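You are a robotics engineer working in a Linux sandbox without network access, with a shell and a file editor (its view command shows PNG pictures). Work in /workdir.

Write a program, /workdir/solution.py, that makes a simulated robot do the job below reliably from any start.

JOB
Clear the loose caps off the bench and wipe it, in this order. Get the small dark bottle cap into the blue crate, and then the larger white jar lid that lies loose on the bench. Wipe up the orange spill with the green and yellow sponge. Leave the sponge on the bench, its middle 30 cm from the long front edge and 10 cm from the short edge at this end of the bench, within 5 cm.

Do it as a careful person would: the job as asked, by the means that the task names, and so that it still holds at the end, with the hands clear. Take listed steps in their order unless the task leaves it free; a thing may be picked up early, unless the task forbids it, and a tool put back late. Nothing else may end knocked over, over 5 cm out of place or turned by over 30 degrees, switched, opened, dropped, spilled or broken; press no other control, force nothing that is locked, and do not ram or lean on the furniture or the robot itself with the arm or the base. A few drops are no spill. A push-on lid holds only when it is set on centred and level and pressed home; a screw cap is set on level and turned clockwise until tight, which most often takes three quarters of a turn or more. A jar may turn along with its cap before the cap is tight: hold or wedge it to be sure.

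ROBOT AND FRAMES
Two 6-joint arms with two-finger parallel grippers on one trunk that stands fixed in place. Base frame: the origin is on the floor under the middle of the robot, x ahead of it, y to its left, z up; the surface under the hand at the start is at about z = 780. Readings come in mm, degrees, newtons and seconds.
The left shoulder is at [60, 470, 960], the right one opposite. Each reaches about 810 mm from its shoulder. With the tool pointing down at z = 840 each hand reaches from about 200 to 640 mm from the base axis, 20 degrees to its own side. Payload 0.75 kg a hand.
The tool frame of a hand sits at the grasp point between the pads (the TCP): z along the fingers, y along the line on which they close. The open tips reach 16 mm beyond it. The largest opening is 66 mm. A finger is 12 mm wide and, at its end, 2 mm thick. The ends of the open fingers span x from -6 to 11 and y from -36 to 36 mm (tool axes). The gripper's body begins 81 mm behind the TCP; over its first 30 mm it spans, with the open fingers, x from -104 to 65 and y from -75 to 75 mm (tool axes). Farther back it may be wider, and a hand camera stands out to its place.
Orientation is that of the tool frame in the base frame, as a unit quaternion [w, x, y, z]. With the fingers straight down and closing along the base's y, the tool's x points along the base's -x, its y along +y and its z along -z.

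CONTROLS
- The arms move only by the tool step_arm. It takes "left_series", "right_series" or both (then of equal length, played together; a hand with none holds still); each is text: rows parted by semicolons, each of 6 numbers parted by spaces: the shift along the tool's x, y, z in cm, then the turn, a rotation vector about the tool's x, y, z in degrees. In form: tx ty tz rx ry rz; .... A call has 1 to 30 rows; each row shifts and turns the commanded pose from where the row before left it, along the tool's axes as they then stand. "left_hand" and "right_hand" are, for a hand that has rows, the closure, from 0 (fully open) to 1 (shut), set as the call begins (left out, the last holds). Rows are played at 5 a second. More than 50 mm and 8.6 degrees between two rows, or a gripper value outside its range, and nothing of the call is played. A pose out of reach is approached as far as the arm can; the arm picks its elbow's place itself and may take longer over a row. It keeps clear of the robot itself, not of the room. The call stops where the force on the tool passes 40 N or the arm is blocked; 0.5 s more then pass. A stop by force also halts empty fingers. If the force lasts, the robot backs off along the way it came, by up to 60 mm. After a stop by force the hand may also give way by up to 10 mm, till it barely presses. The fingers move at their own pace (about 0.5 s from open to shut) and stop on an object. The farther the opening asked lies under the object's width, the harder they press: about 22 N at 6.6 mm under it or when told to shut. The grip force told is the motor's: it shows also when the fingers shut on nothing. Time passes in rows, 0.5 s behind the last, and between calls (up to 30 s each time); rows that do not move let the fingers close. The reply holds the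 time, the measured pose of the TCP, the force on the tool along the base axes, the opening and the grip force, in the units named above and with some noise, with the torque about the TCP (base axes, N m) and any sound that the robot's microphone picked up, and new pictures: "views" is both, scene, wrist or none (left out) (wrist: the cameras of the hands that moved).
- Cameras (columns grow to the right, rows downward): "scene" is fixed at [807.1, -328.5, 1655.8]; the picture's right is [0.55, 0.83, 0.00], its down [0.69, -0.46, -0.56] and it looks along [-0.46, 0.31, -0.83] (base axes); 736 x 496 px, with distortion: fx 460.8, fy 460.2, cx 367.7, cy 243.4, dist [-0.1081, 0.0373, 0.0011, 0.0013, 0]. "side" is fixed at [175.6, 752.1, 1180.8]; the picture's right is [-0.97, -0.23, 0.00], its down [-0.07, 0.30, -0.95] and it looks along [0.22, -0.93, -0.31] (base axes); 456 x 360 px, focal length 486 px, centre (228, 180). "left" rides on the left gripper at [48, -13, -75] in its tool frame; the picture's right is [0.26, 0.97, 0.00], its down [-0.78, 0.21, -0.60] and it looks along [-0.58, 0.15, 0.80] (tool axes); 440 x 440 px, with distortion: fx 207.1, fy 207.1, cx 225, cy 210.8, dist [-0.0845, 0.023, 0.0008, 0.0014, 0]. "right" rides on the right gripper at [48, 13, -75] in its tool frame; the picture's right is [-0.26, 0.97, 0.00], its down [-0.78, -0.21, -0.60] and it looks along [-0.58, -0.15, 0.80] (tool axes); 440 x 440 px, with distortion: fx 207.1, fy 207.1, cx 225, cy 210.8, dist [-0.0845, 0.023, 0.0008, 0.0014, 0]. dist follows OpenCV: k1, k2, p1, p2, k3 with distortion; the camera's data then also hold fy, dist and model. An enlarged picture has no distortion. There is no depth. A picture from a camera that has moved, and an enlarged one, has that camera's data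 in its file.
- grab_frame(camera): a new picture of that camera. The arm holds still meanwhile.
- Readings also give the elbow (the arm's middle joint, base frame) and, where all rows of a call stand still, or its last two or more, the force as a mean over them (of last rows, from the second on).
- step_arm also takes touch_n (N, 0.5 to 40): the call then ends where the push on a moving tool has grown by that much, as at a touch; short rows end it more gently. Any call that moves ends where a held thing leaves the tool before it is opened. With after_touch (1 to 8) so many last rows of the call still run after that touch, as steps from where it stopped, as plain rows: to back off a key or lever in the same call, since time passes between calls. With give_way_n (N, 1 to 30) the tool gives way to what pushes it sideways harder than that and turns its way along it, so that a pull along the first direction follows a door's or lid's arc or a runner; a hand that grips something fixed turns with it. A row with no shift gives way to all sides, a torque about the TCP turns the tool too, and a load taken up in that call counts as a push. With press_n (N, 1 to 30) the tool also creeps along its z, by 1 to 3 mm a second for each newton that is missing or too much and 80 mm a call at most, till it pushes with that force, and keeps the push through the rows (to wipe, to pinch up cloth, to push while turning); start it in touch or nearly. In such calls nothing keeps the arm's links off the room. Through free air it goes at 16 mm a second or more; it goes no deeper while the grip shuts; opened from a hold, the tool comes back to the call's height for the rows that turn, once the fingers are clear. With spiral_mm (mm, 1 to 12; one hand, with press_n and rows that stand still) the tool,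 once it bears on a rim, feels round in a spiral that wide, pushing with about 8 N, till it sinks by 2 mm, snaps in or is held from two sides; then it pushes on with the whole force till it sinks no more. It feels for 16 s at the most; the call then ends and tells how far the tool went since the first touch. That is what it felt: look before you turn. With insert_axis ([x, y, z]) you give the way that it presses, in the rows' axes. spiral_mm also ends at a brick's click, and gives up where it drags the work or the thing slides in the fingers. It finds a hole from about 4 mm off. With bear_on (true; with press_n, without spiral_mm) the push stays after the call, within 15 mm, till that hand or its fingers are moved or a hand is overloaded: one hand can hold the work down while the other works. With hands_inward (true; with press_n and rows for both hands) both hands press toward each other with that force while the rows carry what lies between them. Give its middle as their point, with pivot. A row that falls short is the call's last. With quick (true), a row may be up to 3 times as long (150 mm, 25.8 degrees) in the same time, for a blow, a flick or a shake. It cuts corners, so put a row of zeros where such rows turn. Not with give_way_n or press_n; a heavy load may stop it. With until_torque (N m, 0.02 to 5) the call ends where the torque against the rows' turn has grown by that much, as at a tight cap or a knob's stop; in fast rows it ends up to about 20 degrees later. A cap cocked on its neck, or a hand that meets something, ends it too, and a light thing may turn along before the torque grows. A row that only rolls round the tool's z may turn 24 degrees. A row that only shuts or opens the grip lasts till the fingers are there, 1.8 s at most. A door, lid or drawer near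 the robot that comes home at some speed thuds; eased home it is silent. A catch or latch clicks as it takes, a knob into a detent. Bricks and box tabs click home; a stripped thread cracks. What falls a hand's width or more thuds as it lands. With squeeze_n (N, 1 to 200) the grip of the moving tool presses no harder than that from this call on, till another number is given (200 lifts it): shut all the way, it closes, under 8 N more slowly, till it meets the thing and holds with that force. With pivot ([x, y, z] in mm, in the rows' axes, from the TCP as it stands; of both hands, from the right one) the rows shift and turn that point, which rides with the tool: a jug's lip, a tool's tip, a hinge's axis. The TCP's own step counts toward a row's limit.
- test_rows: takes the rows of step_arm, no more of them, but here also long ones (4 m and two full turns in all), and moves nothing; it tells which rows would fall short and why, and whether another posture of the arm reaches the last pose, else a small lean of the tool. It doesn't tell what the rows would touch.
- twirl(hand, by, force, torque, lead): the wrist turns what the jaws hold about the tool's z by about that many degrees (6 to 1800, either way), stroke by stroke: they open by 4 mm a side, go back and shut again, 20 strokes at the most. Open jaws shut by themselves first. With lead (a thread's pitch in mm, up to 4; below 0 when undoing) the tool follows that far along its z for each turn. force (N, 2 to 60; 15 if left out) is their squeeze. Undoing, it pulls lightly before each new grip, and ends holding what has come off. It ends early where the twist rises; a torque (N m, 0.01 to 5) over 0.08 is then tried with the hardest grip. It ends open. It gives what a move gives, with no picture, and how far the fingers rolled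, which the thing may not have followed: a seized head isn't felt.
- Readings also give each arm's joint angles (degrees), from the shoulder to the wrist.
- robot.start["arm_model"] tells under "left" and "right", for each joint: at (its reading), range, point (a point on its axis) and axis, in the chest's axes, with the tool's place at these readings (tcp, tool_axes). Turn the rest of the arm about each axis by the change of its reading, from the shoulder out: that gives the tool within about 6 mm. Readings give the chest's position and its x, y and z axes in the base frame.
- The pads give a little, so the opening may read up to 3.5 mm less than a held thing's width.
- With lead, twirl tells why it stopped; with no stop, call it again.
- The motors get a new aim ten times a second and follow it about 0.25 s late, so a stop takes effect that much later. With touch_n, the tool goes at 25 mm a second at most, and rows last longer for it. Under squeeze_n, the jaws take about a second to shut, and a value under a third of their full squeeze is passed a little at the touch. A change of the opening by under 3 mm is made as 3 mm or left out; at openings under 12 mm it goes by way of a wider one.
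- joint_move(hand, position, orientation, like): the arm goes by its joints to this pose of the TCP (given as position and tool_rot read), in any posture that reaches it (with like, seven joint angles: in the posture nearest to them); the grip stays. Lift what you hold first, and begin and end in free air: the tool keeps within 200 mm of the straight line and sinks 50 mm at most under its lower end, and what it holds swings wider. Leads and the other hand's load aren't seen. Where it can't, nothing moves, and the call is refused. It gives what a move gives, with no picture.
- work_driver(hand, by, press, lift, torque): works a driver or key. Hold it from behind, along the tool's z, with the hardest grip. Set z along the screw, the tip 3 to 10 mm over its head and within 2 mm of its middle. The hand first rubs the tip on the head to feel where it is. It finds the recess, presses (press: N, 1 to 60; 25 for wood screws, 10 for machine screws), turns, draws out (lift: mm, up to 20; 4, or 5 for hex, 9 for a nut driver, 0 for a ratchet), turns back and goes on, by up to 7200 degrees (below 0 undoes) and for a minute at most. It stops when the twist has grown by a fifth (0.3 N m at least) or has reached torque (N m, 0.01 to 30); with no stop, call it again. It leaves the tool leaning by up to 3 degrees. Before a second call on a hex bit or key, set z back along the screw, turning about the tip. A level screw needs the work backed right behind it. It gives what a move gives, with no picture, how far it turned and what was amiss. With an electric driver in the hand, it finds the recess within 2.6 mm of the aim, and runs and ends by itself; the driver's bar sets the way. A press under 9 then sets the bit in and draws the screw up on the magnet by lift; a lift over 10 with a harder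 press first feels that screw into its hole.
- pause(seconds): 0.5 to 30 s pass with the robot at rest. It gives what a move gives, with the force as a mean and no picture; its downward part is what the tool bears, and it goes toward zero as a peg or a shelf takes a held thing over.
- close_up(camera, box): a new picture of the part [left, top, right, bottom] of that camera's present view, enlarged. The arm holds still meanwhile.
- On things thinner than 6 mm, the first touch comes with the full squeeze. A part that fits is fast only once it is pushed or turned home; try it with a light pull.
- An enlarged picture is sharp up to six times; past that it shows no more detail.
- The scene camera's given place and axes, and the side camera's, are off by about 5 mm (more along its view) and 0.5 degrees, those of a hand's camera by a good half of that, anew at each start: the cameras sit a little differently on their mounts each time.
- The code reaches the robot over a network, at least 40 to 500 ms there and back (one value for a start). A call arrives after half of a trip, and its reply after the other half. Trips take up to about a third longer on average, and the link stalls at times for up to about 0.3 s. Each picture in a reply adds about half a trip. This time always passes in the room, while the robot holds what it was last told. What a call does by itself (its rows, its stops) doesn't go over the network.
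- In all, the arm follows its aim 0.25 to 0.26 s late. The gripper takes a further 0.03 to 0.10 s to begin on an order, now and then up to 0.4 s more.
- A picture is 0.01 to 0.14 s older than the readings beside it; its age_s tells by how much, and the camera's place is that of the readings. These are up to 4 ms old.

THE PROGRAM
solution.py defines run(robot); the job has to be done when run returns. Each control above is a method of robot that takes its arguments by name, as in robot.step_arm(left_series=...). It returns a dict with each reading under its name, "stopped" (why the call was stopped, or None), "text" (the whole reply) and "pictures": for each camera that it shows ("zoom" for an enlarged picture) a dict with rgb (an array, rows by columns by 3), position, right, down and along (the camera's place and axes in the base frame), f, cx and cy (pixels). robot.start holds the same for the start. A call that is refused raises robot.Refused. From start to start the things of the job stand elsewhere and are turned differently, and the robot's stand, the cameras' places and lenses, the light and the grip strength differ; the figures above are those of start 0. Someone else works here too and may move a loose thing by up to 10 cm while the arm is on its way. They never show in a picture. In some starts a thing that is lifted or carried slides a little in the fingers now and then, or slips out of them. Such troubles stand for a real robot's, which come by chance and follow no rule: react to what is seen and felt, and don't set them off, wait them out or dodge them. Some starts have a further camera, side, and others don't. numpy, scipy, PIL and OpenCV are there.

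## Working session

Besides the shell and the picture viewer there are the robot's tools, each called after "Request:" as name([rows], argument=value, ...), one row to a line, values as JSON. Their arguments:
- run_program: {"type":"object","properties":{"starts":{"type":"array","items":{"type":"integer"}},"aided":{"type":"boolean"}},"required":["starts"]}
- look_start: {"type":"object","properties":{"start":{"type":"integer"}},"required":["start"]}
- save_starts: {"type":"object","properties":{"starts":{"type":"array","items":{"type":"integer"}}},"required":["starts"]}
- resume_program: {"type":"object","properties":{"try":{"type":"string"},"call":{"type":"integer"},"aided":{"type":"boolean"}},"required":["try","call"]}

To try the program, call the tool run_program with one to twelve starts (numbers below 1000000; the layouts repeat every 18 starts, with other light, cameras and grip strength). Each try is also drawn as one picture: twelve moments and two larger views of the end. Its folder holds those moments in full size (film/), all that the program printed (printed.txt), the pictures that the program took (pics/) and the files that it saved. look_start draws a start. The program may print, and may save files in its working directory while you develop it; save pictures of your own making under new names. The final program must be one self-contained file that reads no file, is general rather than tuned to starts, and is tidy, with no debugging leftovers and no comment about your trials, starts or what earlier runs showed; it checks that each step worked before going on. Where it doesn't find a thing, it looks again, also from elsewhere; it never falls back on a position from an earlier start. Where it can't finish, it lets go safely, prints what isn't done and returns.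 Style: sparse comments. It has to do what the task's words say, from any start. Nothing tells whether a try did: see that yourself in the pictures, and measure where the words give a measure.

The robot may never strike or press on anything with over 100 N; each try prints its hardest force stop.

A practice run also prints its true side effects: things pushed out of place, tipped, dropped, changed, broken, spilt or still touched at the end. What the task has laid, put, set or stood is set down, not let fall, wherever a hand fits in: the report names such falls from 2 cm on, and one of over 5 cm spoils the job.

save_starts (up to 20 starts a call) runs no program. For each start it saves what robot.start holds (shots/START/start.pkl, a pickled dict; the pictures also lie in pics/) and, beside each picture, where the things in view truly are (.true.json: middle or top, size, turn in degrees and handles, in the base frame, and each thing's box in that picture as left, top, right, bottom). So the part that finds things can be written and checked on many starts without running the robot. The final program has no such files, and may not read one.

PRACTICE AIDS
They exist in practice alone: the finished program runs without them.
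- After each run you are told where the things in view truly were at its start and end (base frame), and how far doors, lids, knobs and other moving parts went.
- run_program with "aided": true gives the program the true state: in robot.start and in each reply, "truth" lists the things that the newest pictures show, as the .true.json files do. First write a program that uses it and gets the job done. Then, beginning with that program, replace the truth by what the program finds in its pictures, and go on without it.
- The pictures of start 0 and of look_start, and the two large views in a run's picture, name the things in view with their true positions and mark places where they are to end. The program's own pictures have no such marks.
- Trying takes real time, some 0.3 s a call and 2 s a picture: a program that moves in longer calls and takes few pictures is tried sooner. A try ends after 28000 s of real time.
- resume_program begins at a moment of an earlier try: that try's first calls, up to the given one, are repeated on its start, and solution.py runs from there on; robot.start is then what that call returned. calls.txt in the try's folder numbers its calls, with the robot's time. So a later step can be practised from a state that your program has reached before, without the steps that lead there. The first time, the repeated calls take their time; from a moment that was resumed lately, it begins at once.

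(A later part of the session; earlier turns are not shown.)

```bash
cd /workdir && wc -l dev/p*.py && cat build.py bexp.py dev/hook.py dev/ed.py sn.py
```

```text
  108 dev/p1_geom.py
  319 dev/p2_see.py
  279 dev/p3_hand.py
  160 dev/p4_plan.py
  390 dev/p5_job.py
 1256 total
import sys,re
dev=len(sys.argv)<2
out=''
for p in('p1_geom','p2_see','p3_hand','p4_plan','p5_job'):
    for l in open(f'dev/{p}.py'):
        if re.match(r'from p\d',l):continue
        if l.rstrip().endswith('# dev') and not dev:continue
        out+=l
if dev:out+=open('dev/hook.py').read()
open('solution.py','w').write(out);compile(out,'solution.py','exec');print(len(out.split('\n')),'lines')
import sys,subprocess
subprocess.run(['python','build.py'])
s=open('solution.py').read();k=s.index('import pickle, traceback')
open('solution.py','w').write(s[:k]+open(sys.argv[1]).read()+'\n'+s[k:])


import pickle, traceback, time
np.set_printoptions(precision=1, suppress=True, linewidth=220, legacy='1.25')
_L = {'t': 0, 'n': 0, 'k': 0, 'f': None, 'truth': {}}
def log(*a):
    print(f"[{_L['n']} {_L['t']}]", *[round(float(x), 1) if isinstance(x, float) else x for x in a], file=_L['f'], flush=True)
def snap(view, things, hand=None):
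    im = np.clip(np.nan_to_num(view.image) * 170, 0, 255).astype(np.uint8).copy()
    for k, t in enumerate(things):
        if t:
            for u in view.project(t.outline(view.eye)[0]): cv2.circle(im, tuple(int(round(c)) for c in u), 0 if k else 1, (255, 0, 0), -1)
    cv2.putText(im, str(_L['n']), (4, 20), 0, 0.7, (255, 255, 0), 2)
    _L['k'] += 1
    cv2.imwrite(f"snap{_L['k']:03d}_{_L['n']}.png", im[..., ::-1])
class _Spy:
    def __init__(s, r): s.r = r; s.start = r.start; s.Refused = r.Refused; s.calls = [('start', {}, r.start)]
    def __getattr__(s, name):
        def f(**k):
            r = getattr(s.r, name)(**k); s.calls.append((name, k, r)); _L['n'] += 1; _L['t'] = r.get('t', _L['t'])
            x = [l for l in r['text'].split('\n') if not l.startswith(('t:', 'left_', 'right_', 'chest', 'left joints', 'right joints', 'taken')) and 'times;' not in l]
            if x: log('   TEXT', x)
            for t in r.get('truth', []):
                n = t['name'] + str(t.get('size', [''])[0])
                if t['name'] in ('lid', 'sponge', 'sample crate', 'drink bottle', 'drinking glass'):
                    c = np.array(t['centre'])
                    if n not in _L['truth'] or norm(c - _L['truth'][n]) > 1.5:
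                        log('      true', n, c, t.get('tilt', '')); _L['truth'][n] = c
            return r
        return f
_run = run
def run(robot):
    _L.update(t=0, n=0, k=0, f=open('out.txt', 'w'), truth={}); spy = _Spy(robot); t0 = time.time()
    try: _run(spy)
    except Exception: log(traceback.format_exc()); print('CRASH', traceback.format_exc()[-300:])
    finally:
        log('real', time.time() - t0); pickle.dump(spy.calls, open('log.pkl', 'wb'))
def sub(f,a,b,n=1):
    f='dev/'+{1:'p1_geom',2:'p2_see',3:'p3_hand',4:'p4_plan',5:'p5_job',0:'hook'}[f]+'.py'
    s=open(f).read()
    assert s.count(a)==n,(f,s.count(a),a)
    open(f,'w').write(s.replace(a,b))
import sys,glob,pickle
from mont import mont
# usage: sn.py cols height run:call,call ... ; call suffix r = raw picture
out=[]
for a in sys.argv[3:]:
    r,cs=a.split(':');d=glob.glob('runs/'+r.replace('_','_start'))[0];L=None
    for c in cs.split(','):
        if c.endswith('r'):
            L=L or pickle.load(open(d+'/log.pkl','rb'));out+=[p['rgb'] for p in L[int(c[:-1])][2]['pictures'].values()]
        else:out+=sorted(glob.glob(f'{d}/snap*_{c}.png'))
mont(out,'/tmp/m.png',int(sys.argv[1]),int(sys.argv[2]))
```

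```bash
cd /workdir && cat dev/p1_geom.py dev/p2_see.py
```

```text
"""Put the cap and the lid into the crate, wipe up the spill and lay the sponge in its place."""
import contextlib
import itertools

import cv2
import numpy as np
from scipy import ndimage
from scipy.optimize import least_squares
from scipy.spatial.transform import Rotation

BENCH = 780.0
UP = np.array([0.0, 0.0, 1.0])
DOWN = np.diag([-1.0, 1.0, -1.0])

# The plan view of the bench: rows run along x, columns along y.
CELL = 2.0
ORIGIN = np.array([170.0, -520.0])
GRID = ORIGIN + CELL * np.stack(np.meshgrid(np.arange(330), np.arange(490), indexing="ij"), -1)
AHEAD = (np.abs(GRID[..., 0] - 460) < 220) & (np.abs(GRID[..., 1]) < 260)


def norm(v):
    return np.linalg.norm(v, axis=-1)


def unit(v):
    return v / np.maximum(norm(v), 1e-9)[..., None]


def rot(vector):
    return Rotation.from_rotvec(vector, degrees=True).as_matrix()


def rotvec(matrix):
    return Rotation.from_matrix(matrix).as_rotvec(degrees=True)


def heading(degrees):
    a = np.radians(degrees)
    return np.stack([np.cos(a), np.sin(a)], -1)


def at(xy, z):
    xy = np.asarray(xy, float)[..., :2]
    return np.concatenate([xy, np.broadcast_to(z, xy.shape[:-1])[..., None]], -1)


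class View:
    """A picture, in units of the bench's colour, with its camera."""

    def __init__(self, picture):
        self.eye = np.array(picture["position"], float)
        axes = np.array([picture[k] for k in ("right", "down", "along")], float).T
        self.axes = Rotation.from_matrix(axes).as_matrix()
        self.focal = np.array([picture["f"], picture.get("fy", picture["f"])], float)
        self.centre = np.array([picture["cx"], picture["cy"]], float) - 0.5
        self.dist = np.array(picture.get("dist", np.zeros(5)), float)
        rgb = np.asarray(picture["rgb"], np.float32)
        self.image = rgb / bench_colour(sample(rgb, self.project(at(GRID, BENCH)))[AHEAD])

    def distort(self, q):
        k1, k2, p1, p2, k3 = self.dist[:5]
        x, y = q[..., 0], q[..., 1]
        r2 = x * x + y * y
        gain = 1 + r2 * (k1 + r2 * (k2 + r2 * k3))
        return np.stack([x * gain + 2 * p1 * x * y + p2 * (r2 + 2 * x * x),
                         y * gain + p1 * (r2 + 2 * y * y) + 2 * p2 * x * y], -1)

    def project(self, points):
        q = (points - self.eye) @ self.axes
        flat = np.clip(q[..., :2] / np.maximum(q[..., 2:], 1e-3), -3, 3)
        return self.distort(flat) * self.focal + self.centre

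    def cue(self, name):
        return cv2.GaussianBlur(cue(self.image, name), (5, 5), 0.8)

    def plan(self, z):
        """The picture as seen from above, true for what lies at height z; NaN outside it."""
        return sample(self.image, self.project(at(GRID, z)))


def sample(image, pixels):
    pixels = pixels.astype(np.float32)
    return cv2.remap(image, pixels[..., 0], pixels[..., 1], cv2.INTER_LINEAR,
                     borderMode=cv2.BORDER_CONSTANT, borderValue=(np.nan,) * 4)


def bench_colour(pixels):
    plain = pixels[pixels.max(1) < 1.45 * pixels.min(1)]
    if len(plain) < 50:
        return np.float32(160)
    return np.median(plain[plain[:, 1] >= 0.65 * np.percentile(plain[:, 1], 90)], 0)


def cue(image, name):
    """How much each pixel of a balanced picture looks like the named thing."""
    r, g, b = np.moveaxis(image, -1, 0)
    if name == "crate":
        return b - r
    if name == "sponge":
        return 2.5 * (g - r)
    if name == "spill":
        return r - b
    if name == "cap":
        return 3 * (g - r) - g
    if name == "finger":
        return -g
    return (r + g + b) / 3
from p1_geom import *  # dev


def coloured(image, name):
    r, g, b = np.moveaxis(cv2.GaussianBlur(image, (0, 0), 0.8), -1, 0)
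    if name == "crate":
        return (b > 1.5 * r + 0.17) & (b > 1.25 * g)
    if name == "green":
        return (g > 1.25 * r + 0.02) & (g > 1.08 * b + 0.02)
    if name == "yellow":
        return (g > 1.6 * b + 0.05) & (r > g) & (r < 1.3 * g)
    return (r > 0.45) & (r > 1.13 * g + 0.02) & (g > 1.1 * b) & (r - g > 0.55 * (g - b))


def circle(radius, count=48):
    normals = heading(np.arange(count) * 360 / count)
    return radius * normals, normals


def rectangle(length, width, corner, count=14):
    points, normals = [], []
    for k, (depth, span) in enumerate([(length, width), (width, length)] * 2):
        out, along = heading(90 * k), heading(90 * k + 90)
        steps = np.linspace(-1, 1, count)[:, None] * (span / 2 - corner)
        points.append(out * depth / 2 + steps * along)
        normals.append(np.tile(out, (count, 1)))
    return np.vstack(points), np.vstack(normals)


RADIUS = {"cap": 19.2, "lid": 27.6, "bottle": 32.0, "glass": 39.0}
SIZE = {"crate": np.array([300.0, 225.0]), "sponge": np.array([92.5, 62.5])}
HEIGHT = {"cap": 15.0, "lid": 14.5, "sponge": 31.0, "crate": 100.0, "spill": 1.0,
          "bottle": 225.0, "glass": 115.0}
# The height at which a thing's colour ends on the side that faces the camera.
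SKIRT = {"cap": 1.0, "lid": 14.0, "sponge": 26.0, "crate": 1.0, "spill": 1.0}
CRATE_FLOOR = BENCH + 4
CRATE_WALL = 12.0


class Thing:
    """Something upright that stands at xy, turned by yaw."""

    def __init__(self, name, xy, yaw=0.0, score=1.0, shape=None, foot=BENCH):
        self.name, self.xy, self.yaw = name, np.array(xy, float), float(yaw)
        self.score, self.foot = score, foot
        if shape is None:
            shape = rectangle(*SIZE[name], 11) if name in SIZE else circle(RADIUS[name])
        self.shape = shape

    @property
    def axes(self):
        return np.array([heading(self.yaw), heading(self.yaw + 90)])

    def local(self, points):
        return (points[..., :2] - self.xy) @ self.axes.T

    def outline(self, eye):
        """Points and tangents of the outline that it shows to a camera at eye."""
        points, normals = self.shape[0] @ self.axes + self.xy, self.shape[1] @ self.axes
        facing = np.sum((eye[:2] - points) * normals, 1) > 0
        z = self.foot + np.where(facing, SKIRT[self.name], HEIGHT[self.name])
        return at(points, z), np.cross(at(normals, 0), UP)


def edge_normals(view, points, tangents):
    along = unit(view.project(points + 0.5 * tangents) - view.project(points))
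    return np.c_[along[:, 1], -along[:, 0]]


def find_edges(view, name, points, tangents, reach):
    """Near each projected outline point, the pixel where the cue falls off outward."""
    pixels, normals = view.project(points), edge_normals(view, points, tangents)
    steps = np.arange(-reach - 3, reach + 3.1, 0.5)
    lines = pixels[:, None] + steps[:, None] * normals[:, None]
    profile = sample(view.cue(name), lines)
    drop = np.nan_to_num(-2 * ndimage.gaussian_filter1d(profile, 1.6, 1, order=1, truncate=2.5))
    weight = np.where(np.abs(steps) <= reach, 1 - 0.4 * (steps / reach) ** 2, 0)
    best = np.clip(np.argmax(drop * weight, 1), 1, len(steps) - 2)
    before, peak, after = (drop[np.arange(len(best)), best + k] for k in (-1, 0, 1))
    found = (peak > 0.018) & (peak >= before) & (peak >= after) & (np.minimum(before, after) > 0)
    shift = steps[best] + 0.25 * (after - before) / np.maximum(2 * peak - before - after, 1e-6)
    return pixels + np.where(found, shift, 0)[:, None] * normals, normals, found


def refine(view, thing, reaches=(5, 2.5)):
    """Fit a thing's outline to the picture. Its score is the share of the outline that is seen."""
    for reach in reaches:
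        points, tangents = thing.outline(view.eye)
        scale = view.focal[0] / norm(points.mean(0) - view.eye)
        edges, normals, found = find_edges(view, thing.name, points, tangents, max(2.5, reach * scale))
        middle = at(thing.xy, 0)

        def misses(x):
            moved = (points - middle) @ rot(UP * x[2]).T + middle + at(x[:2], 0)
            return np.r_[np.sum((view.project(moved) - edges) * normals, 1)[found], x / 20]

        slack = max(0.7, 0.7 * scale)
        fit = least_squares(misses, np.zeros(3), loss="cauchy", f_scale=slack)
        score = np.sum(np.abs(fit.fun[:-3]) < 2 * slack) / len(points)
        thing = Thing(thing.name, thing.xy + fit.x[:2], thing.yaw + fit.x[2], score, thing.shape)
    return thing


def shifted(plan, offset):
    """The plan's value at that offset (mm) from each cell."""
    return sample(plan, ((GRID + offset - ORIGIN) / CELL)[..., ::-1])


def peaks(score, count):
    score = np.nan_to_num(score)
    cells = np.argwhere((score == ndimage.maximum_filter(score, 15)) & (score > 0))
    order = np.argsort(-score[tuple(cells.T)])[:count]
    return [(GRID[i, j], score[i, j]) for i, j in cells[order]]


def blobs(mask, least_area):
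    labels, _ = ndimage.label(mask)
    areas = np.bincount(labels.ravel())[1:] * CELL ** 2
    return [labels == k + 1 for k in np.argsort(-areas) if areas[k] >= least_area]


def bounding_box(points):
    """Middle, length and width, and the heading of the length."""
    middle, size, angle = cv2.minAreaRect(points.astype(np.float32))
    return np.array(middle), np.sort(size)[::-1], angle if size[0] >= size[1] else angle + 90


def find_disc(view, name, area):
    """The cap or the lid, within an area of the plan."""
    radius = RADIUS[name]

    def traits(z):
        r, g, b = np.moveaxis(np.log(cv2.GaussianBlur(view.plan(z), (0, 0), 1.3) + 0.05), -1, 0)
        return np.dstack([g, g - r, g - b])

    top, foot = traits(BENCH + HEIGHT[name]), traits(BENCH)
    votes = 0
    for out in circle(1, 16)[1]:
        inner = shifted(top, out * (radius - 7))
        facing = ((view.eye[:2] - GRID) @ out > radius)[..., None]
        outer = np.where(facing, shifted(foot, out * (radius + 7)), shifted(top, out * (radius + 7)))
        light, green, yellow = np.moveaxis(inner, -1, 0)
        step = inner - outer
        if name == "lid":
            fits = (light > -0.25) & (np.abs(green - 0.05) < 0.09) & (np.abs(yellow) < 0.12)
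            contrast = step[..., 0] / 0.25 + np.clip(step[..., 1] / 0.1, 0, 0.5)
        else:
            fits = (light < 0.1) & (light > -1.3) & (np.abs(green - 0.1) < 0.085) & (np.abs(yellow - 0.05) < 0.11)
            contrast = np.where(outer[..., 2] < -0.3, 0.6, step[..., 1] / 0.045)
        votes = votes + fits * np.clip(np.nan_to_num(contrast), -0.5, 1) / 16
    best = None
    for xy, vote in peaks(votes * area, 3):
        if vote > 0.45:
            thing = refine(view, Thing(name, xy))
            thing.score *= vote
            if thing.score > (best.score if best else 0.3):
                best = thing
    return best


def find_stowed(view, name, area):
    """The cap or the lid against the crate's blue floor."""
    r, g, b = np.moveaxis(cv2.GaussianBlur(view.plan(CRATE_FLOOR + HEIGHT[name]), (5, 5), 0.8), -1, 0)
    traits = np.dstack([(b - r) / (b + 0.05), g, b])
    votes = 0
    for out in circle(1, 16)[1]:
        inner, outer = (shifted(traits, out * (RADIUS[name] + d)) for d in (-6, 9))
        light = inner[..., 1] / (outer[..., 2] + 0.05)
        fits = light > 0.5 if name == "lid" else (light > 0.1) & (light < 0.75)
        votes = votes + (fits & (inner[..., 0] < 0.3) & (outer[..., 0] > 0.33)) / 16
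    votes = ndimage.uniform_filter(votes, 3)
    return next((Thing(name, xy, 0, vote, foot=CRATE_FLOOR) for xy, vote in peaks(votes * area, 1) if vote > 0.6), None)


def find_sponge(view, area):
    best = None
    for blob in blobs(coloured(view.plan(BENCH + HEIGHT["sponge"]), "green") & area, 2000)[:4]:
        middle, size, yaw = bounding_box(GRID[blob])
        if size[0] < 135:
            for turn in (0, 90):
                thing = refine(view, Thing("sponge", middle, yaw + turn), (12, 6, 2.5))
                if thing.score > (best.score if best else 0.55):
                    best = thing
    return best


def find_small(view, name, area):
    return find_sponge(view, area) if name == "sponge" else find_disc(view, name, area)


def same_place(known, seen):
    turn = abs((seen.yaw - known.yaw + 90) % 180 - 90) if known.name in SIZE else 0
    return norm(seen.xy - known.xy) < (14 if known.name in ("bottle", "glass") else 8) and turn < 8


def find_crate(view):
    """The crate, its yaw pointing to the end that holds the bags."""
    footprint = np.ones(GRID.shape[:2], bool)
    for z in (0, HEIGHT["crate"]):
        blue = coloured(view.plan(BENCH + z), "crate")
        parts = blobs(ndimage.binary_dilation(blue, iterations=5), 20000)
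        if not parts:
            return None
        hull = cv2.convexHull(cv2.findNonZero((parts[0] & blue).astype(np.uint8)))
        footprint &= cv2.fillConvexPoly(np.zeros(blue.shape, np.uint8), hull, 1) > 0
    if not footprint.any():
        return None
    middle, _, yaw = bounding_box(GRID[footprint])
    crate = refine(view, Thing("crate", middle, yaw), (25, 12, 5))
    if crate.score < 0.3:
        return None
    local = crate.local(GRID)
    plan = view.plan(BENCH + 80)
    pale = (plan[..., 0] > 0.58 * plan[..., 2]) & (plan[..., 1] > 0.55)
    pale &= np.all(np.abs(local) < SIZE["crate"] / 2 - 15, -1)
    if np.sum(np.sign(local[pale, 0])) < 0:
        crate.yaw += 180
    return crate


def track_crate(view, known):
    """The crate as known, unless it shows clearly better in another place."""
    seen = find_crate(view)
    if not (known and seen):
        return known or seen
    still = refine(view, known)
    if same_place(known, still) and seen.score < 1.3 * still.score:
        return known
    seen.yaw = known.yaw + (seen.yaw - known.yaw + 90) % 180 - 90
    return seen


def wet_cells(view, area):
    """The cells of the plan that show the orange liquid, with the highlights on it."""
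    orange = coloured(view.plan(BENCH + HEIGHT["spill"]), "spill") & area
    return ndimage.binary_fill_holes(ndimage.binary_closing(orange, iterations=3))


def spill_outline(wet):
    contours = cv2.findContours(wet.astype(np.uint8), cv2.RETR_EXTERNAL, cv2.CHAIN_APPROX_NONE)[0]
    points = ORIGIN + CELL * max(contours, key=len)[:, 0, ::-1]
    points = ndimage.gaussian_filter1d(points, 1.5, 0, mode="wrap")
    along = unit(np.roll(points, -1, 0) - np.roll(points, 1, 0))
    normals, middle = np.c_[along[:, 1], -along[:, 0]], points.mean(0)
    normals *= np.sign(np.sum((points - middle) * normals))
    return Thing("spill", middle, shape=((points - middle)[::3], normals[::3]))


def ring_votes(view, radius, z):
    """For each cell, how well a thin bright ring at that height shows around it."""
    grey = view.plan(z).mean(2)
    votes = 0
    for out in circle(1, 32)[1]:
        inner, ring, outer = (shifted(grey, out * (radius + d)) for d in (-5, 0, 5))
        votes = votes + np.nan_to_num(np.clip((ring - np.maximum(inner, outer)) / 0.05, 0, 1) - 0.15)
    return ndimage.maximum_filter(votes / 32, 5)


def label_votes(view):
    """For each cell, how well the bottle's label, green with a pale band, shows above it."""
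    front = unit(view.eye[:2] - GRID)
    side = front @ np.array([[0.0, 1.0], [-1.0, 0.0]])
    r, g, b = np.moveaxis(cv2.GaussianBlur(view.image, (5, 5), 1.0), -1, 0)
    green = np.where(np.isnan(g), np.nan, (g > 1.1 * r + 0.01) & (g > b) & (g < 0.7)).astype(np.float32)

    def share(heights, offsets):
        seen = [sample(green, view.project(at(GRID + ahead * front + aside * side, BENCH + z)))
                for z in heights for ahead, aside in offsets]
        return np.nan_to_num(seen, nan=0.2).mean(0)

    face = RADIUS["bottle"] * heading(np.array([-55, -25, 0, 25, 55]))
    beside = [(0, -42), (0, 42)]
    return (0.6 * share((55, 80), face) + 0.6 * share((142, 160), face)
            - 0.6 * share((105, 122), face) - 0.6 * share((70, 150), beside))


def find_upright(views, name, area, known=None):
    """The bottle or the glass, from all views together. A known place has a head start."""
    top = BENCH + HEIGHT[name]
    if name == "glass":
        votes = sum(ring_votes(view, RADIUS[name] - 1.5, top) for view in views)
    else:
        votes = sum(label_votes(view) + 0.6 * ring_votes(view, 17, top) for view in views)
    if known:
        votes = np.where(norm(GRID - known.xy) < 10, np.maximum(votes, 0.4) + 0.35, votes)
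    return next((Thing(name, xy, score=vote) for xy, vote in peaks(votes * area, 1) if vote > 0.6), None)


def border_cells(view, inward):
    """Cells on an edge where a pale surface begins, going in that direction."""
    plan = cv2.GaussianBlur(view.plan(BENCH), (5, 5), 0.8)
    grey = np.where(plan.max(2) < 1.3 * plan.min(2) + 0.05, plan[..., 1], np.nan).astype(np.float32)
    across, along = 2 * heading(inward), 2 * heading(inward + 90)
    rise, slant = (shifted(grey, d) - shifted(grey, -d) for d in (across, along))
    crest = (rise >= shifted(rise, across)) & (rise > shifted(rise, -across))
    return crest & (rise > 0.05) & (rise > 2 * np.abs(slant)) & (shifted(grey, 8 * across) > 0.45)


def find_corner(views, inside):
    """The bench's corner, and as its yaw the heading of the short edge, from a point on the bench."""
    depths = np.arange(-450, -20, 1.0)

    def support(cells, inward):
        depth = np.sort(cells @ heading(inward))
        return np.searchsorted(depth, depths + 3) - np.searchsorted(depth, depths - 3)

    borders = []
    for inward in (0, -90):
        near = np.abs((GRID - inside) @ heading(inward + 90)) < 220
        borders.append((np.vstack([GRID[border_cells(view, inward) & near] for view in views]) - inside, inward))
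    yaw = max(np.arange(-20, 20.1, 0.5), key=lambda a: sum(support(cells, a + inward).max() for cells, inward in borders))
    xy = inside
    for cells, inward in borders:
        counts = ndimage.gaussian_filter1d(support(cells, yaw + inward) * CELL, 1.0)
        lines = (counts == ndimage.maximum_filter1d(counts, 13)) & (counts > max(120, 0.45 * counts.max()))
        if not lines.any():
            return None
        xy = xy + depths[lines][-1] * heading(yaw + inward)
    return Thing("corner", xy, yaw, shape=())
```

```bash
cd /workdir && cat dev/p3_hand.py dev/p4_plan.py
```

```text
from p2_see import *  # dev


# A pose is x, y, z of the point PAD between the fingertips, the lean about x and y, and the yaw.
PAD = np.array([3.0, 0.0, 11.0])
LONGEST_REACH = 584.0
# Friction holds the shoulder back by about this many degrees when it changes from sinking to rising.
SHOULDER_PLAY = 2.6
# Per finger, the one nearer to the hand camera first: x of its edges at z = -30, 16, 16, -30.
FINGER_EDGES = [(-5.8, -1.9, 8.4, 25.0), (-11.3, -1.9, 8.4, 22.7)]
GUESSES = np.random.default_rng(0).normal(size=(1500, 7))


class Trouble(Exception):
    """A step went wrong."""


def attitude(poses):
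    return rot(at(poses[..., 3:5], 0)) @ rot(poses[..., 5:] * UP) @ DOWN


def raised(pose, height):
    return pose + np.array([0, 0, height, 0, 0, 0])


def softened(misses):
    return np.sign(misses) * np.sqrt(np.log1p(misses ** 2))


def finger_corners(opening, side):
    levels = [(16, -3, 9, 3), (-45, -22, 30, 23), (-75, -14, 22, 24)]
    return np.array([[[x, side * (opening / 2 + y), z] for x in (back, front) for y in (0, thick)]
                     for z, back, front, thick in levels])


class Hand:
    """One arm. It keeps an estimate of how its true pose differs from its readings."""

    def __init__(self, robot, side):
        self.robot, self.side = robot, side
        self.sign = 1 if side == "left" else -1
        model = robot.start["arm_model"][side]
        joints = np.array(model["point"])
        self.shoulder = joints[1] + robot.start["chest position"]
        self.links = norm(np.diff([joints[1], joints[3], joints[5], model["tcp"]], axis=0))
        # Shift (mm), turn about the base's axes and roll about the tool's (degrees).
        self.error = np.zeros(7)
        self.doubt = np.diag(np.square([11.0, 11, 5, 2.5, 2.5, 1, 3.5]))
        self.mounts = []
        self.held = self.load = self.took = None
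        self.read(robot.start)
        self.aim_afresh()
        self.last_look = self.pose

    def aim_afresh(self):
        self.aim = self.command = self.tcp, self.axes
        self.trim, self.lead = np.zeros(3), 0.0

    def read(self, reply):
        self.tcp = np.array(reply[f"{self.side}_position"])
        self.axes = Rotation.from_quat(np.roll(reply[f"{self.side}_tool_rot"], -1)).as_matrix()
        self.opening = reply[f"{self.side}_opening"]
        self.force = np.array(reply[f"{self.side}_contact_force"])  # dev

    @staticmethod
    def corrected(tcp, axes, error):
        return tcp + error[..., :3], rot(error[..., 3:6]) @ axes @ rot(error[..., 6:] * UP)

    def as_pose(self, tcp, axes):
        tcp, axes = self.corrected(tcp, axes, self.error)
        lean = unit(np.cross(-UP, axes[:, 2])) * np.degrees(np.arccos(np.clip(-axes[2, 2], -1, 1)))
        yaw = self.unwound(rotvec(rot(-lean) @ axes @ DOWN)[2], tcp)
        return np.r_[tcp + axes @ PAD, lean[:2], yaw]

    def as_read(self, poses):
        axes = attitude(poses)
        tcp = poses[..., :3] - axes @ PAD - self.error[:3]
        return tcp, rot(-self.error[3:6]) @ axes @ rot(-self.error[6] * UP)

    @property
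    def pose(self):
        return self.as_pose(self.tcp, self.axes)

    @property
    def aimed(self):
        return self.as_pose(*self.aim)

    def unwound(self, yaw, place):
        """The same yaw, within half a turn of the wrist's middle."""
        x, y = np.moveaxis(place[..., :2] - self.shoulder[:2], -1, 0)
        middle = np.degrees(np.arctan2(y, x))
        return middle + (yaw - middle + 180) % 360 - 180

    def wrist(self, poses):
        tcp, axes = self.as_read(poses)
        return tcp - self.links[2] * axes[..., 2] - self.shoulder, axes

    def upper_arm_slope(self, wrist):
        (upper, fore, _), span = self.links, norm(wrist)
        fold = np.clip((upper ** 2 + span ** 2 - fore ** 2) / (2 * upper * span), -1, 1)
        return np.arcsin(wrist[..., 2] / span) + np.arccos(fold)

    def reaches(self, poses, spare=0.0):
        wrist, axes = self.wrist(poses)
        span, slope = norm(wrist), self.upper_arm_slope(wrist)[..., None]
        forearm = unit(wrist - self.links[0] * (np.cos(slope) * unit(at(wrist, 0)) + np.sin(slope) * UP))
        hinge = unit(np.cross(forearm, axes[..., 2]))

        def angle(a, b):
            return np.degrees(np.arccos(np.clip(np.sum(a * b, -1), -1, 1)))

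        bend = angle(forearm, axes[..., 2])
        return ((span < LONGEST_REACH + 1 - spare) & (bend > 15 + spare) & (bend < 122 - spare)
                & (angle(hinge, axes[..., 1]) < 170 - 2 * spare))

    def leaned(self, poses):
        """The poses, leaning outward as far as it takes to reach them."""
        poses = np.array(poses, float)
        for _ in range(6):
            wrist, _ = self.wrist(poses)
            short = np.clip(norm(wrist) - LONGEST_REACH, 0, 30)[..., None]
            poses[..., 3:5] += np.cross(unit(at(wrist, 0)), UP)[..., :2] * np.degrees(short / self.links[2])
        return poses

    def trace(self, waypoints, step):
        """Poses a row apart from the present aim through the waypoints, easing in and out of each."""
        poses, start = [], self.aimed
        for end in waypoints:
            change = end - start
            rows = max(norm(change[:3]) / step, norm(change[3:5]) / 3 + abs(change[5]) / 6.5)
            t = np.linspace(0, 1, int(1.25 * rows) + 2)[1:, None]
            poses.extend(start + change * (t - 0.25 * np.sin(2 * np.pi * t) / (2 * np.pi)))
            start = end
        return self.leaned(poses)

    def send(self, rows, closure=None, **options):
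        options[f"{self.side}_series"] = ";".join(" ".join(f"{v:.4f}" for v in row) for row in rows)
        if closure is not None:
            options[f"{self.side}_hand"] = closure
        reply = self.robot.step_arm(**options)
        self.read(reply)
        tcp, axes = self.command
        for row in rows:
            tcp, axes = tcp + axes @ row[:3] * 10, axes @ rot(row[3:])
        self.command = tcp, axes
        fault = reply["stopped"] or ("out of reach" in reply["text"] and "a pose was out of reach")
        if not fault and (norm(tcp - self.tcp) > 45 or norm(rotvec(axes.T @ self.axes)) > 8):
            fault = "the hand is held back"
        if fault:
            self.aim_afresh()
        return reply, fault

    def move(self, *waypoints, step=25.0, play=SHOULDER_PLAY):
        poses = self.trace(waypoints, step)
        if not self.reaches(poses[-1], -2):
            raise Trouble(f"the {self.side} hand can't reach there")
        wrists, _ = self.wrist(np.vstack([self.aimed, poses]))
        rises = np.degrees(np.diff(self.upper_arm_slope(wrists)))
        rows, (tcp, axes) = [], self.command
        for pose, wrist, rise in zip(poses, wrists, rises):
            self.aim = self.as_read(pose)
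            self.lead = np.clip(self.lead + 5 * rise, 0, play)
            ahead = rot(self.lead * unit(np.cross(wrist, UP)))
            shift = self.shoulder + ahead @ (self.aim[0] + self.trim - self.shoulder) - tcp
            turn = rotvec(axes.T @ ahead @ self.aim[1])
            parts = int(max(norm(shift) / 47, norm(turn) / 8.3)) + 1
            rows += [np.r_[shift @ axes @ rot(turn * k / parts) / 10, turn] / parts for k in range(parts)]
            tcp, axes = tcp + shift, axes @ rot(turn)
        for first in range(0, len(rows), 30):
            _, fault = self.send(rows[first:first + 30])
            if fault:
                raise Trouble(fault)
        log("      moved", self.side, len(rows), self.pose, "off", (self.pose - self.aimed)[:5], "lead", float(self.lead), "F", self.force, self.opening)  # dev

    def ease(self, pose, step=6.0):
        """A short move downward that also makes up for what the last one fell short by."""
        if self.lead < 0.5:
            self.trim = np.clip(self.trim + self.aim[0] - self.tcp + (self.aim[1] - self.axes) @ PAD, -12, 12)
        self.move(pose, step=step, play=0)

    def grip(self, closure, force=200):
        for _ in range(3):
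            if not self.send(np.zeros((7, 6)), closure, squeeze_n=force)[1]:
                break

    def hold(self, thing):
        self.held, self.took = thing.name, self.pose
        along, rim = heading(self.took[5]), thing.shape[0][::3] @ thing.axes
        middle = self.took[:2] + along * (along @ (thing.xy - self.took[:2]))
        underside = at(middle + np.vstack([rim, rim[::3] / 3]), thing.foot)
        self.load = (underside - self.took[:3]) @ attitude(self.took) + PAD

    def release(self):
        self.grip(0 if self.held == "sponge" else max(0, 1 - (self.opening + 14) / 66))
        self.held = self.load = None

    def holds(self):
        low, high = (12, 60) if self.held == "sponge" else 2 * RADIUS[self.held] + np.array([-12, 4])
        return low < self.opening < high

    def look(self, things):
        """The hand camera's view, placed by the things that it shows."""
        reply, _ = self.send(np.zeros((1, 6)), views="wrist")
        view = View(reply["pictures"][self.side])
        view.eye, view.axes = (view.eye - self.tcp) @ self.axes, self.axes.T @ view.axes
        if self.opening > 62:
            self.measure_mount(view)
        if self.mounts:
            view.eye = view.eye + np.median(self.mounts, 0)
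        self.blank_fingers(view)
        self.register(view, things)
        return view

    def measure_mount(self, view):
        """Find from the fingers' outlines how the camera sits on the hand."""
        points, tangents = [], []
        for edges, side in zip(FINGER_EDGES, (-self.sign, self.sign)):
            corners = np.c_[edges, np.full(4, side * self.opening / 2), [-30, 16, 16, -30]]
            for a, b, part in zip(corners, corners[1:], [(0.25, 0.93, 10), (0.3, 0.7, 3), (0.07, 0.75, 10)]):
                points += [a + t * (b - a) for t in np.linspace(*part)]
                tangents += [side * unit(b - a)] * part[2]
        points, tangents = np.array(points), np.array(tangents)
        shifts = GUESSES[:, :3] * 5
        pixels, normals = view.project(points - shifts[:, None]), edge_normals(view, points, tangents)
        darkness = [sample(view.cue("finger"), pixels + d * normals) for d in (-3, 3)]
        shift = shifts[np.argmax(np.clip(np.nan_to_num(darkness[0] - darkness[1]), -0.15, 0.15).sum(1))]
        for reach in (5, 3):
            pixels, normals, found = find_edges(view, "finger", points - shift, tangents, reach)
            fit = least_squares(lambda x: np.r_[np.sum((view.project(points - x) - pixels) * normals, 1)[found], x / 8],
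                                shift, loss="cauchy")
            shift = fit.x
        if np.sum(np.abs(fit.fun[:-3]) < 1) > 0.55 * len(points):
            self.mounts.append(shift)

    def blank_fingers(self, view):
        hidden = np.zeros(view.image.shape[:2], np.uint8)
        for side in (-1, 1):
            tip, knuckle, root = finger_corners(self.opening, side)
            for a, b in ((tip, knuckle), (knuckle, root)):
                pixels = view.project(np.linspace(a, b, 6).reshape(-1, 3))
                cv2.fillConvexPoly(hidden, cv2.convexHull(pixels.round().astype(np.int32)), 1)
        view.image[hidden > 0] = np.nan

    def register(self, view, things):
        """Update the pose error so that the things' outlines fit the view, and put the view there."""
        change, self.last_look = np.abs(self.pose - self.last_look), self.pose
        far = min(1.0, norm(change[:3]) / 200 + norm(change[3:5]) / 20 + change[5] / 120)
        self.doubt = self.doubt + np.diag(np.square(np.array([3, 3, 2.5, 0.9, 0.9, 0.3, 0.8]) * (0.25 + far)))
        spread, prior = np.linalg.cholesky(self.doubt), self.error
        x = np.zeros(7)

        def in_tool(points, x):
            tcp, axes = self.corrected(self.tcp, self.axes, prior + x @ spread.T)
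            return (points - tcp[..., None, :]) @ axes

        eye = self.tcp + prior[:3] + self.axes @ view.eye
        outlines = [(thing.name, *thing.outline(eye)) for thing in things]
        for width, gap in ((1.2, 10), (0.4, 4)) if outlines else ():
            tries = x + width * GUESSES
            score = -0.1 * np.sum(tries ** 2, 1)
            for name, points, tangents in outlines:
                inside, outside = (sample(view.cue(name), view.project(in_tool((points + d * np.cross(UP, tangents))[::2], tries)))
                                   for d in (-gap, gap))
                score += np.clip(np.nan_to_num(inside - outside), -0.3, 0.3).sum(1)
            x = tries[np.argmax(score)]
        for reach in (7, 4) if outlines else ():
            seen = []
            for name, points, tangents in outlines:
                local = in_tool(points, x)
                pixels, normals, found = find_edges(view, name, local, in_tool(points + tangents, x) - local, reach)
                slack = np.hypot(0.7, 0.6 * view.focal[0] / norm(local - view.eye))
                seen.append((points[found], pixels[found], (normals / slack[:, None])[found]))
            points, pixels, normals = map(np.vstack, zip(*seen))
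            fit = least_squares(lambda x: np.r_[0.5 * softened(np.sum((view.project(in_tool(points, x)) - pixels) * normals, 1)), x], x)
            x = fit.x
            self.doubt = spread @ np.linalg.inv(fit.jac.T @ fit.jac) @ spread.T
        self.error = prior + spread @ x
        tcp, axes = self.corrected(self.tcp, self.axes, self.error)
        view.eye, view.axes = tcp + axes @ view.eye, axes @ view.axes
from p3_hand import *  # dev


GRIP_HEIGHT = {"cap": 8.0, "lid": 8.0, "sponge": 14.0}
# In the crate's axes: where the gripper has the most room. The cap leaves this spot to the lid.
LID_SPOT = np.array([-92.0, 0.0])
ENOUGH_ROOM = 14.0
LEAST_ROOM = 2.0


def box_points(low, high, spacing=12):
    """Points on the lower face and the upright edges of a box in the tool's axes."""
    steps = [np.linspace(a, b, int((b - a) / spacing) + 2) for a, b in zip(low, high)]
    points = np.stack(np.meshgrid(*steps), -1).reshape(-1, 3)
    return points[np.sum((points == low) | (points == high), 1) >= 2]


GRIPPER = np.vstack([box_points((-18, -75, -100), (26, 75, -74)),
                     box_points((-110, -22, -140), (-30, 22, -97)),
                     box_points((42, -22, -95), (68, 22, -68)),
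                     box_points((-30, -30, -230), (30, 30, -100), 25)])


def body_points(poses, opening, load=None):
    """Where the gripper and its load are at each pose."""
    parts = [GRIPPER] + ([] if load is None else [load])
    for side in (-1, 1):
        tip, knuckle, _ = finger_corners(opening, side)
        parts.append(np.linspace(tip, knuckle, 5).reshape(-1, 3))
    return poses[:, None, :3] + (np.vstack(parts) - PAD) @ attitude(poses).transpose(0, 2, 1)


def block_distance(beside, above):
    return np.hypot(np.maximum(beside, 0), np.maximum(above, 0)) + np.minimum(np.maximum(beside, above), 0)


def rectangle_distance(local, size):
    return block_distance(*np.moveaxis(np.abs(local) - np.asarray(size) / 2, -1, 0))


def footprint_distance(thing, xy):
    local = thing.local(xy)
    return rectangle_distance(local, SIZE[thing.name]) if thing.name in SIZE else norm(local) - RADIUS[thing.name]


def clearance(points, things):
    """The least distance of each set of points from the things."""
    least = np.full(points.shape[:-1], 99.0)
    for thing in things:
        beside, height = footprint_distance(thing, points), points[..., 2] - thing.foot
        if thing.name == "crate":
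            beside = np.abs(beside + CRATE_WALL / 2) - CRATE_WALL / 2
            local = thing.local(points)
            bags = block_distance(rectangle_distance(local - (82, 12), (128, 228)), height - 135)
            slope = 0.67 * height - 0.74 * (local[..., 1] + 110)
            least = np.minimum(least, np.maximum(bags, slope))
        elif thing.name == "bottle":
            beside = beside + np.clip(height - 185, 0, 40) * 0.3
        margin = {"bottle": 8, "glass": 8, "cap": -6, "lid": -6}.get(thing.name, 0)
        least = np.minimum(least, block_distance(beside, height - HEIGHT[thing.name]) - margin)
    return least.min(-1)


def stances(hand, places, yaws, pitches, rolls=(0,)):
    """Poses at each place, with each yaw, pitch (about the line on which the fingers close) and roll."""
    place, yaw, pitch, roll = (v.ravel() for v in np.meshgrid(np.arange(len(places)), yaws, pitches, rolls))
    place = np.asarray(places)[place]
    return np.c_[place, pitch[:, None] * heading(yaw + 90) + roll[:, None] * heading(yaw), hand.unwound(yaw, place)]


def pitch_of(poses):
    return np.sum(poses[..., 3:5] * heading(poses[..., 5] + 90), -1)


def choose(hand, poses, things, opening, load=None, cost=0.0):
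    """The pose that has ample room at the least cost, and the room that it has."""
    roll = np.sum(poses[:, 3:5] * heading(poses[:, 5]), 1)
    cost = cost + np.abs(roll) + 0.01 * np.abs(poses[:, 5] - hand.pose[5])
    usable = hand.reaches(poses, 3) & hand.reaches(hand.leaned(raised(poses, 170)))
    if not usable.any():
        return None, -np.inf
    poses, cost = poses[usable], cost[usable]
    room = np.concatenate([clearance(body_points(poses[k:k + 500], opening, load), things)
                           for k in range(0, len(poses), 500)])
    best = np.argmax(np.minimum(room, ENOUGH_ROOM) + 0.4 * np.minimum(room, 26) - cost)
    return poses[best], room[best]


def plan_grasp(hand, thing, things, pitches=range(-44, 41, 4)):
    place = at(thing.xy, thing.foot + GRIP_HEIGHT[thing.name])
    if thing.name == "sponge":
        poses = stances(hand, [place], thing.yaw + np.array([0, 180]), pitches, range(-12, 13, 3))
    else:
        poses = stances(hand, [place], range(0, 360, 10), pitches)
    liked = -8 if hand.side == "right" else 0
    return choose(hand, poses, things, 66, cost=0.2 * np.abs(pitch_of(poses) - liked))


def way_in(hand, name, grasp):
    """Poses that lead the open fingers from just above the thing to the grasp."""
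    above = HEIGHT[name] - GRIP_HEIGHT[name] + 5
    if name != "sponge":
        return np.array([raised(grasp, above * share) for share in (1, 0.5, 0)])
    # The sponge is as wide as the open hand and tips over if a fingertip catches its edge. So the hand
    # rolls, lowers one finger beside it and keeps nudging it along while the other finger comes down.
    along, across = heading(grasp[5] + np.array([0, 90]))
    side = np.copysign(1, across @ (grasp[:2] - hand.shoulder[:2]))
    poses = []
    for nudge, depth, roll in [(-9, 0, 16), (-9, 9, 16), (3, 9, 16), (6, 7, 10), (11, 6, 0), (12, above, 0)]:
        shift = rot(UP * roll)[:2, :2] @ (33, 5) - (33, 5) + (nudge, above - depth)
        poses.append(grasp + np.r_[side * shift[0] * across, shift[1], side * roll * along, 0])
    return np.array(poses)


def plan_setting(hand, spots, foot, yaws, pitches, things, cost=0.0):
    """The best pose for setting the held thing down at one of the spots, each of which has its cost."""
    poses = stances(hand, at(spots, foot), yaws, pitches)
    poses[:, 2] -= np.min(attitude(poses)[:, 2] @ (hand.load - PAD).T, 1)
    spot = np.argmin(norm(poses[:, None, :2] - spots), 1)
    tilt = np.abs(pitch_of(poses) - pitch_of(hand.took))
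    cost = np.broadcast_to(cost, len(spots))[spot] + 0.1 * tilt + 0.01 * tilt ** 2
    opening = 66 if hand.held == "sponge" else min(66, hand.opening + 14)
    pose, room = choose(hand, poses, things, opening, hand.load, cost)
    log("setting", pose, room, pose is not None and (float(pitch_of(pose).round()), float(pitch_of(hand.took).round())))  # dev
    if room < LEAST_ROOM:
        raise Trouble(f"there is no room to set the {hand.held} down")
    return pose


def plan_stowing(hand, crate, things):
    spots = np.array([(s, t) for s in range(-104, -15, 8) for t in range(-60, 31, 15)], float)
    if hand.held == "cap":
        spots = spots[norm(spots - LID_SPOT) > RADIUS["cap"] + RADIUS["lid"] + 8]
    return plan_setting(hand, spots @ crate.axes + crate.xy, CRATE_FLOOR,
                        crate.yaw + np.arange(135, 391, 15), range(-24, 7, 6), things)


def plan_strokes(hand, wet, things):
    """Poses that lead the held sponge to and fro over the wet places, lane by lane."""
    best = (-np.inf, None)
    for overrun, yaw in itertools.product((22, 0, -20), range(0, 360, 15)):
        axes = heading(yaw + np.array([0, 90]))
        low, high = (wet @ axes.T).min(0), (wet @ axes.T).max(0)
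        middle, half = (low + high) / 2, (high - low) / 2
        span = max(half[1] - 10, 6)
        lanes = np.linspace(-span, span, int(span / 14) + 2)
        ends = np.array([-1, 1]) * max(half[0] + overrun, 20 + overrun / 2)
        corners = np.array([(end * (-1) ** k, lane) for k, lane in enumerate(lanes) for end in ends])
        level = stances(hand, at((corners + middle) @ axes, hand.took[2]), [yaw], [pitch_of(hand.took)])
        poses = hand.leaned(level)
        if hand.reaches(poses).all() and np.ptp(poses[:, 5]) < 1:
            room = clearance(body_points(poses, hand.opening, hand.load), things).min()
            tilt = norm(poses[:, 3:5] - level[:, 3:5]).max()
            merit = min(room, 22) + 0.3 * overrun - 0.5 * tilt - 0.02 * abs(poses[0, 5] - hand.pose[5])
            if room > LEAST_ROOM and merit > best[0]:
                best = merit, level
    log("strokes", best[0], best[1] is not None and (len(best[1]), best[1][0], best[1][-1]))  # dev
    if best[1] is None:
        raise Trouble("there is no room to wipe")
    return best[1]
```

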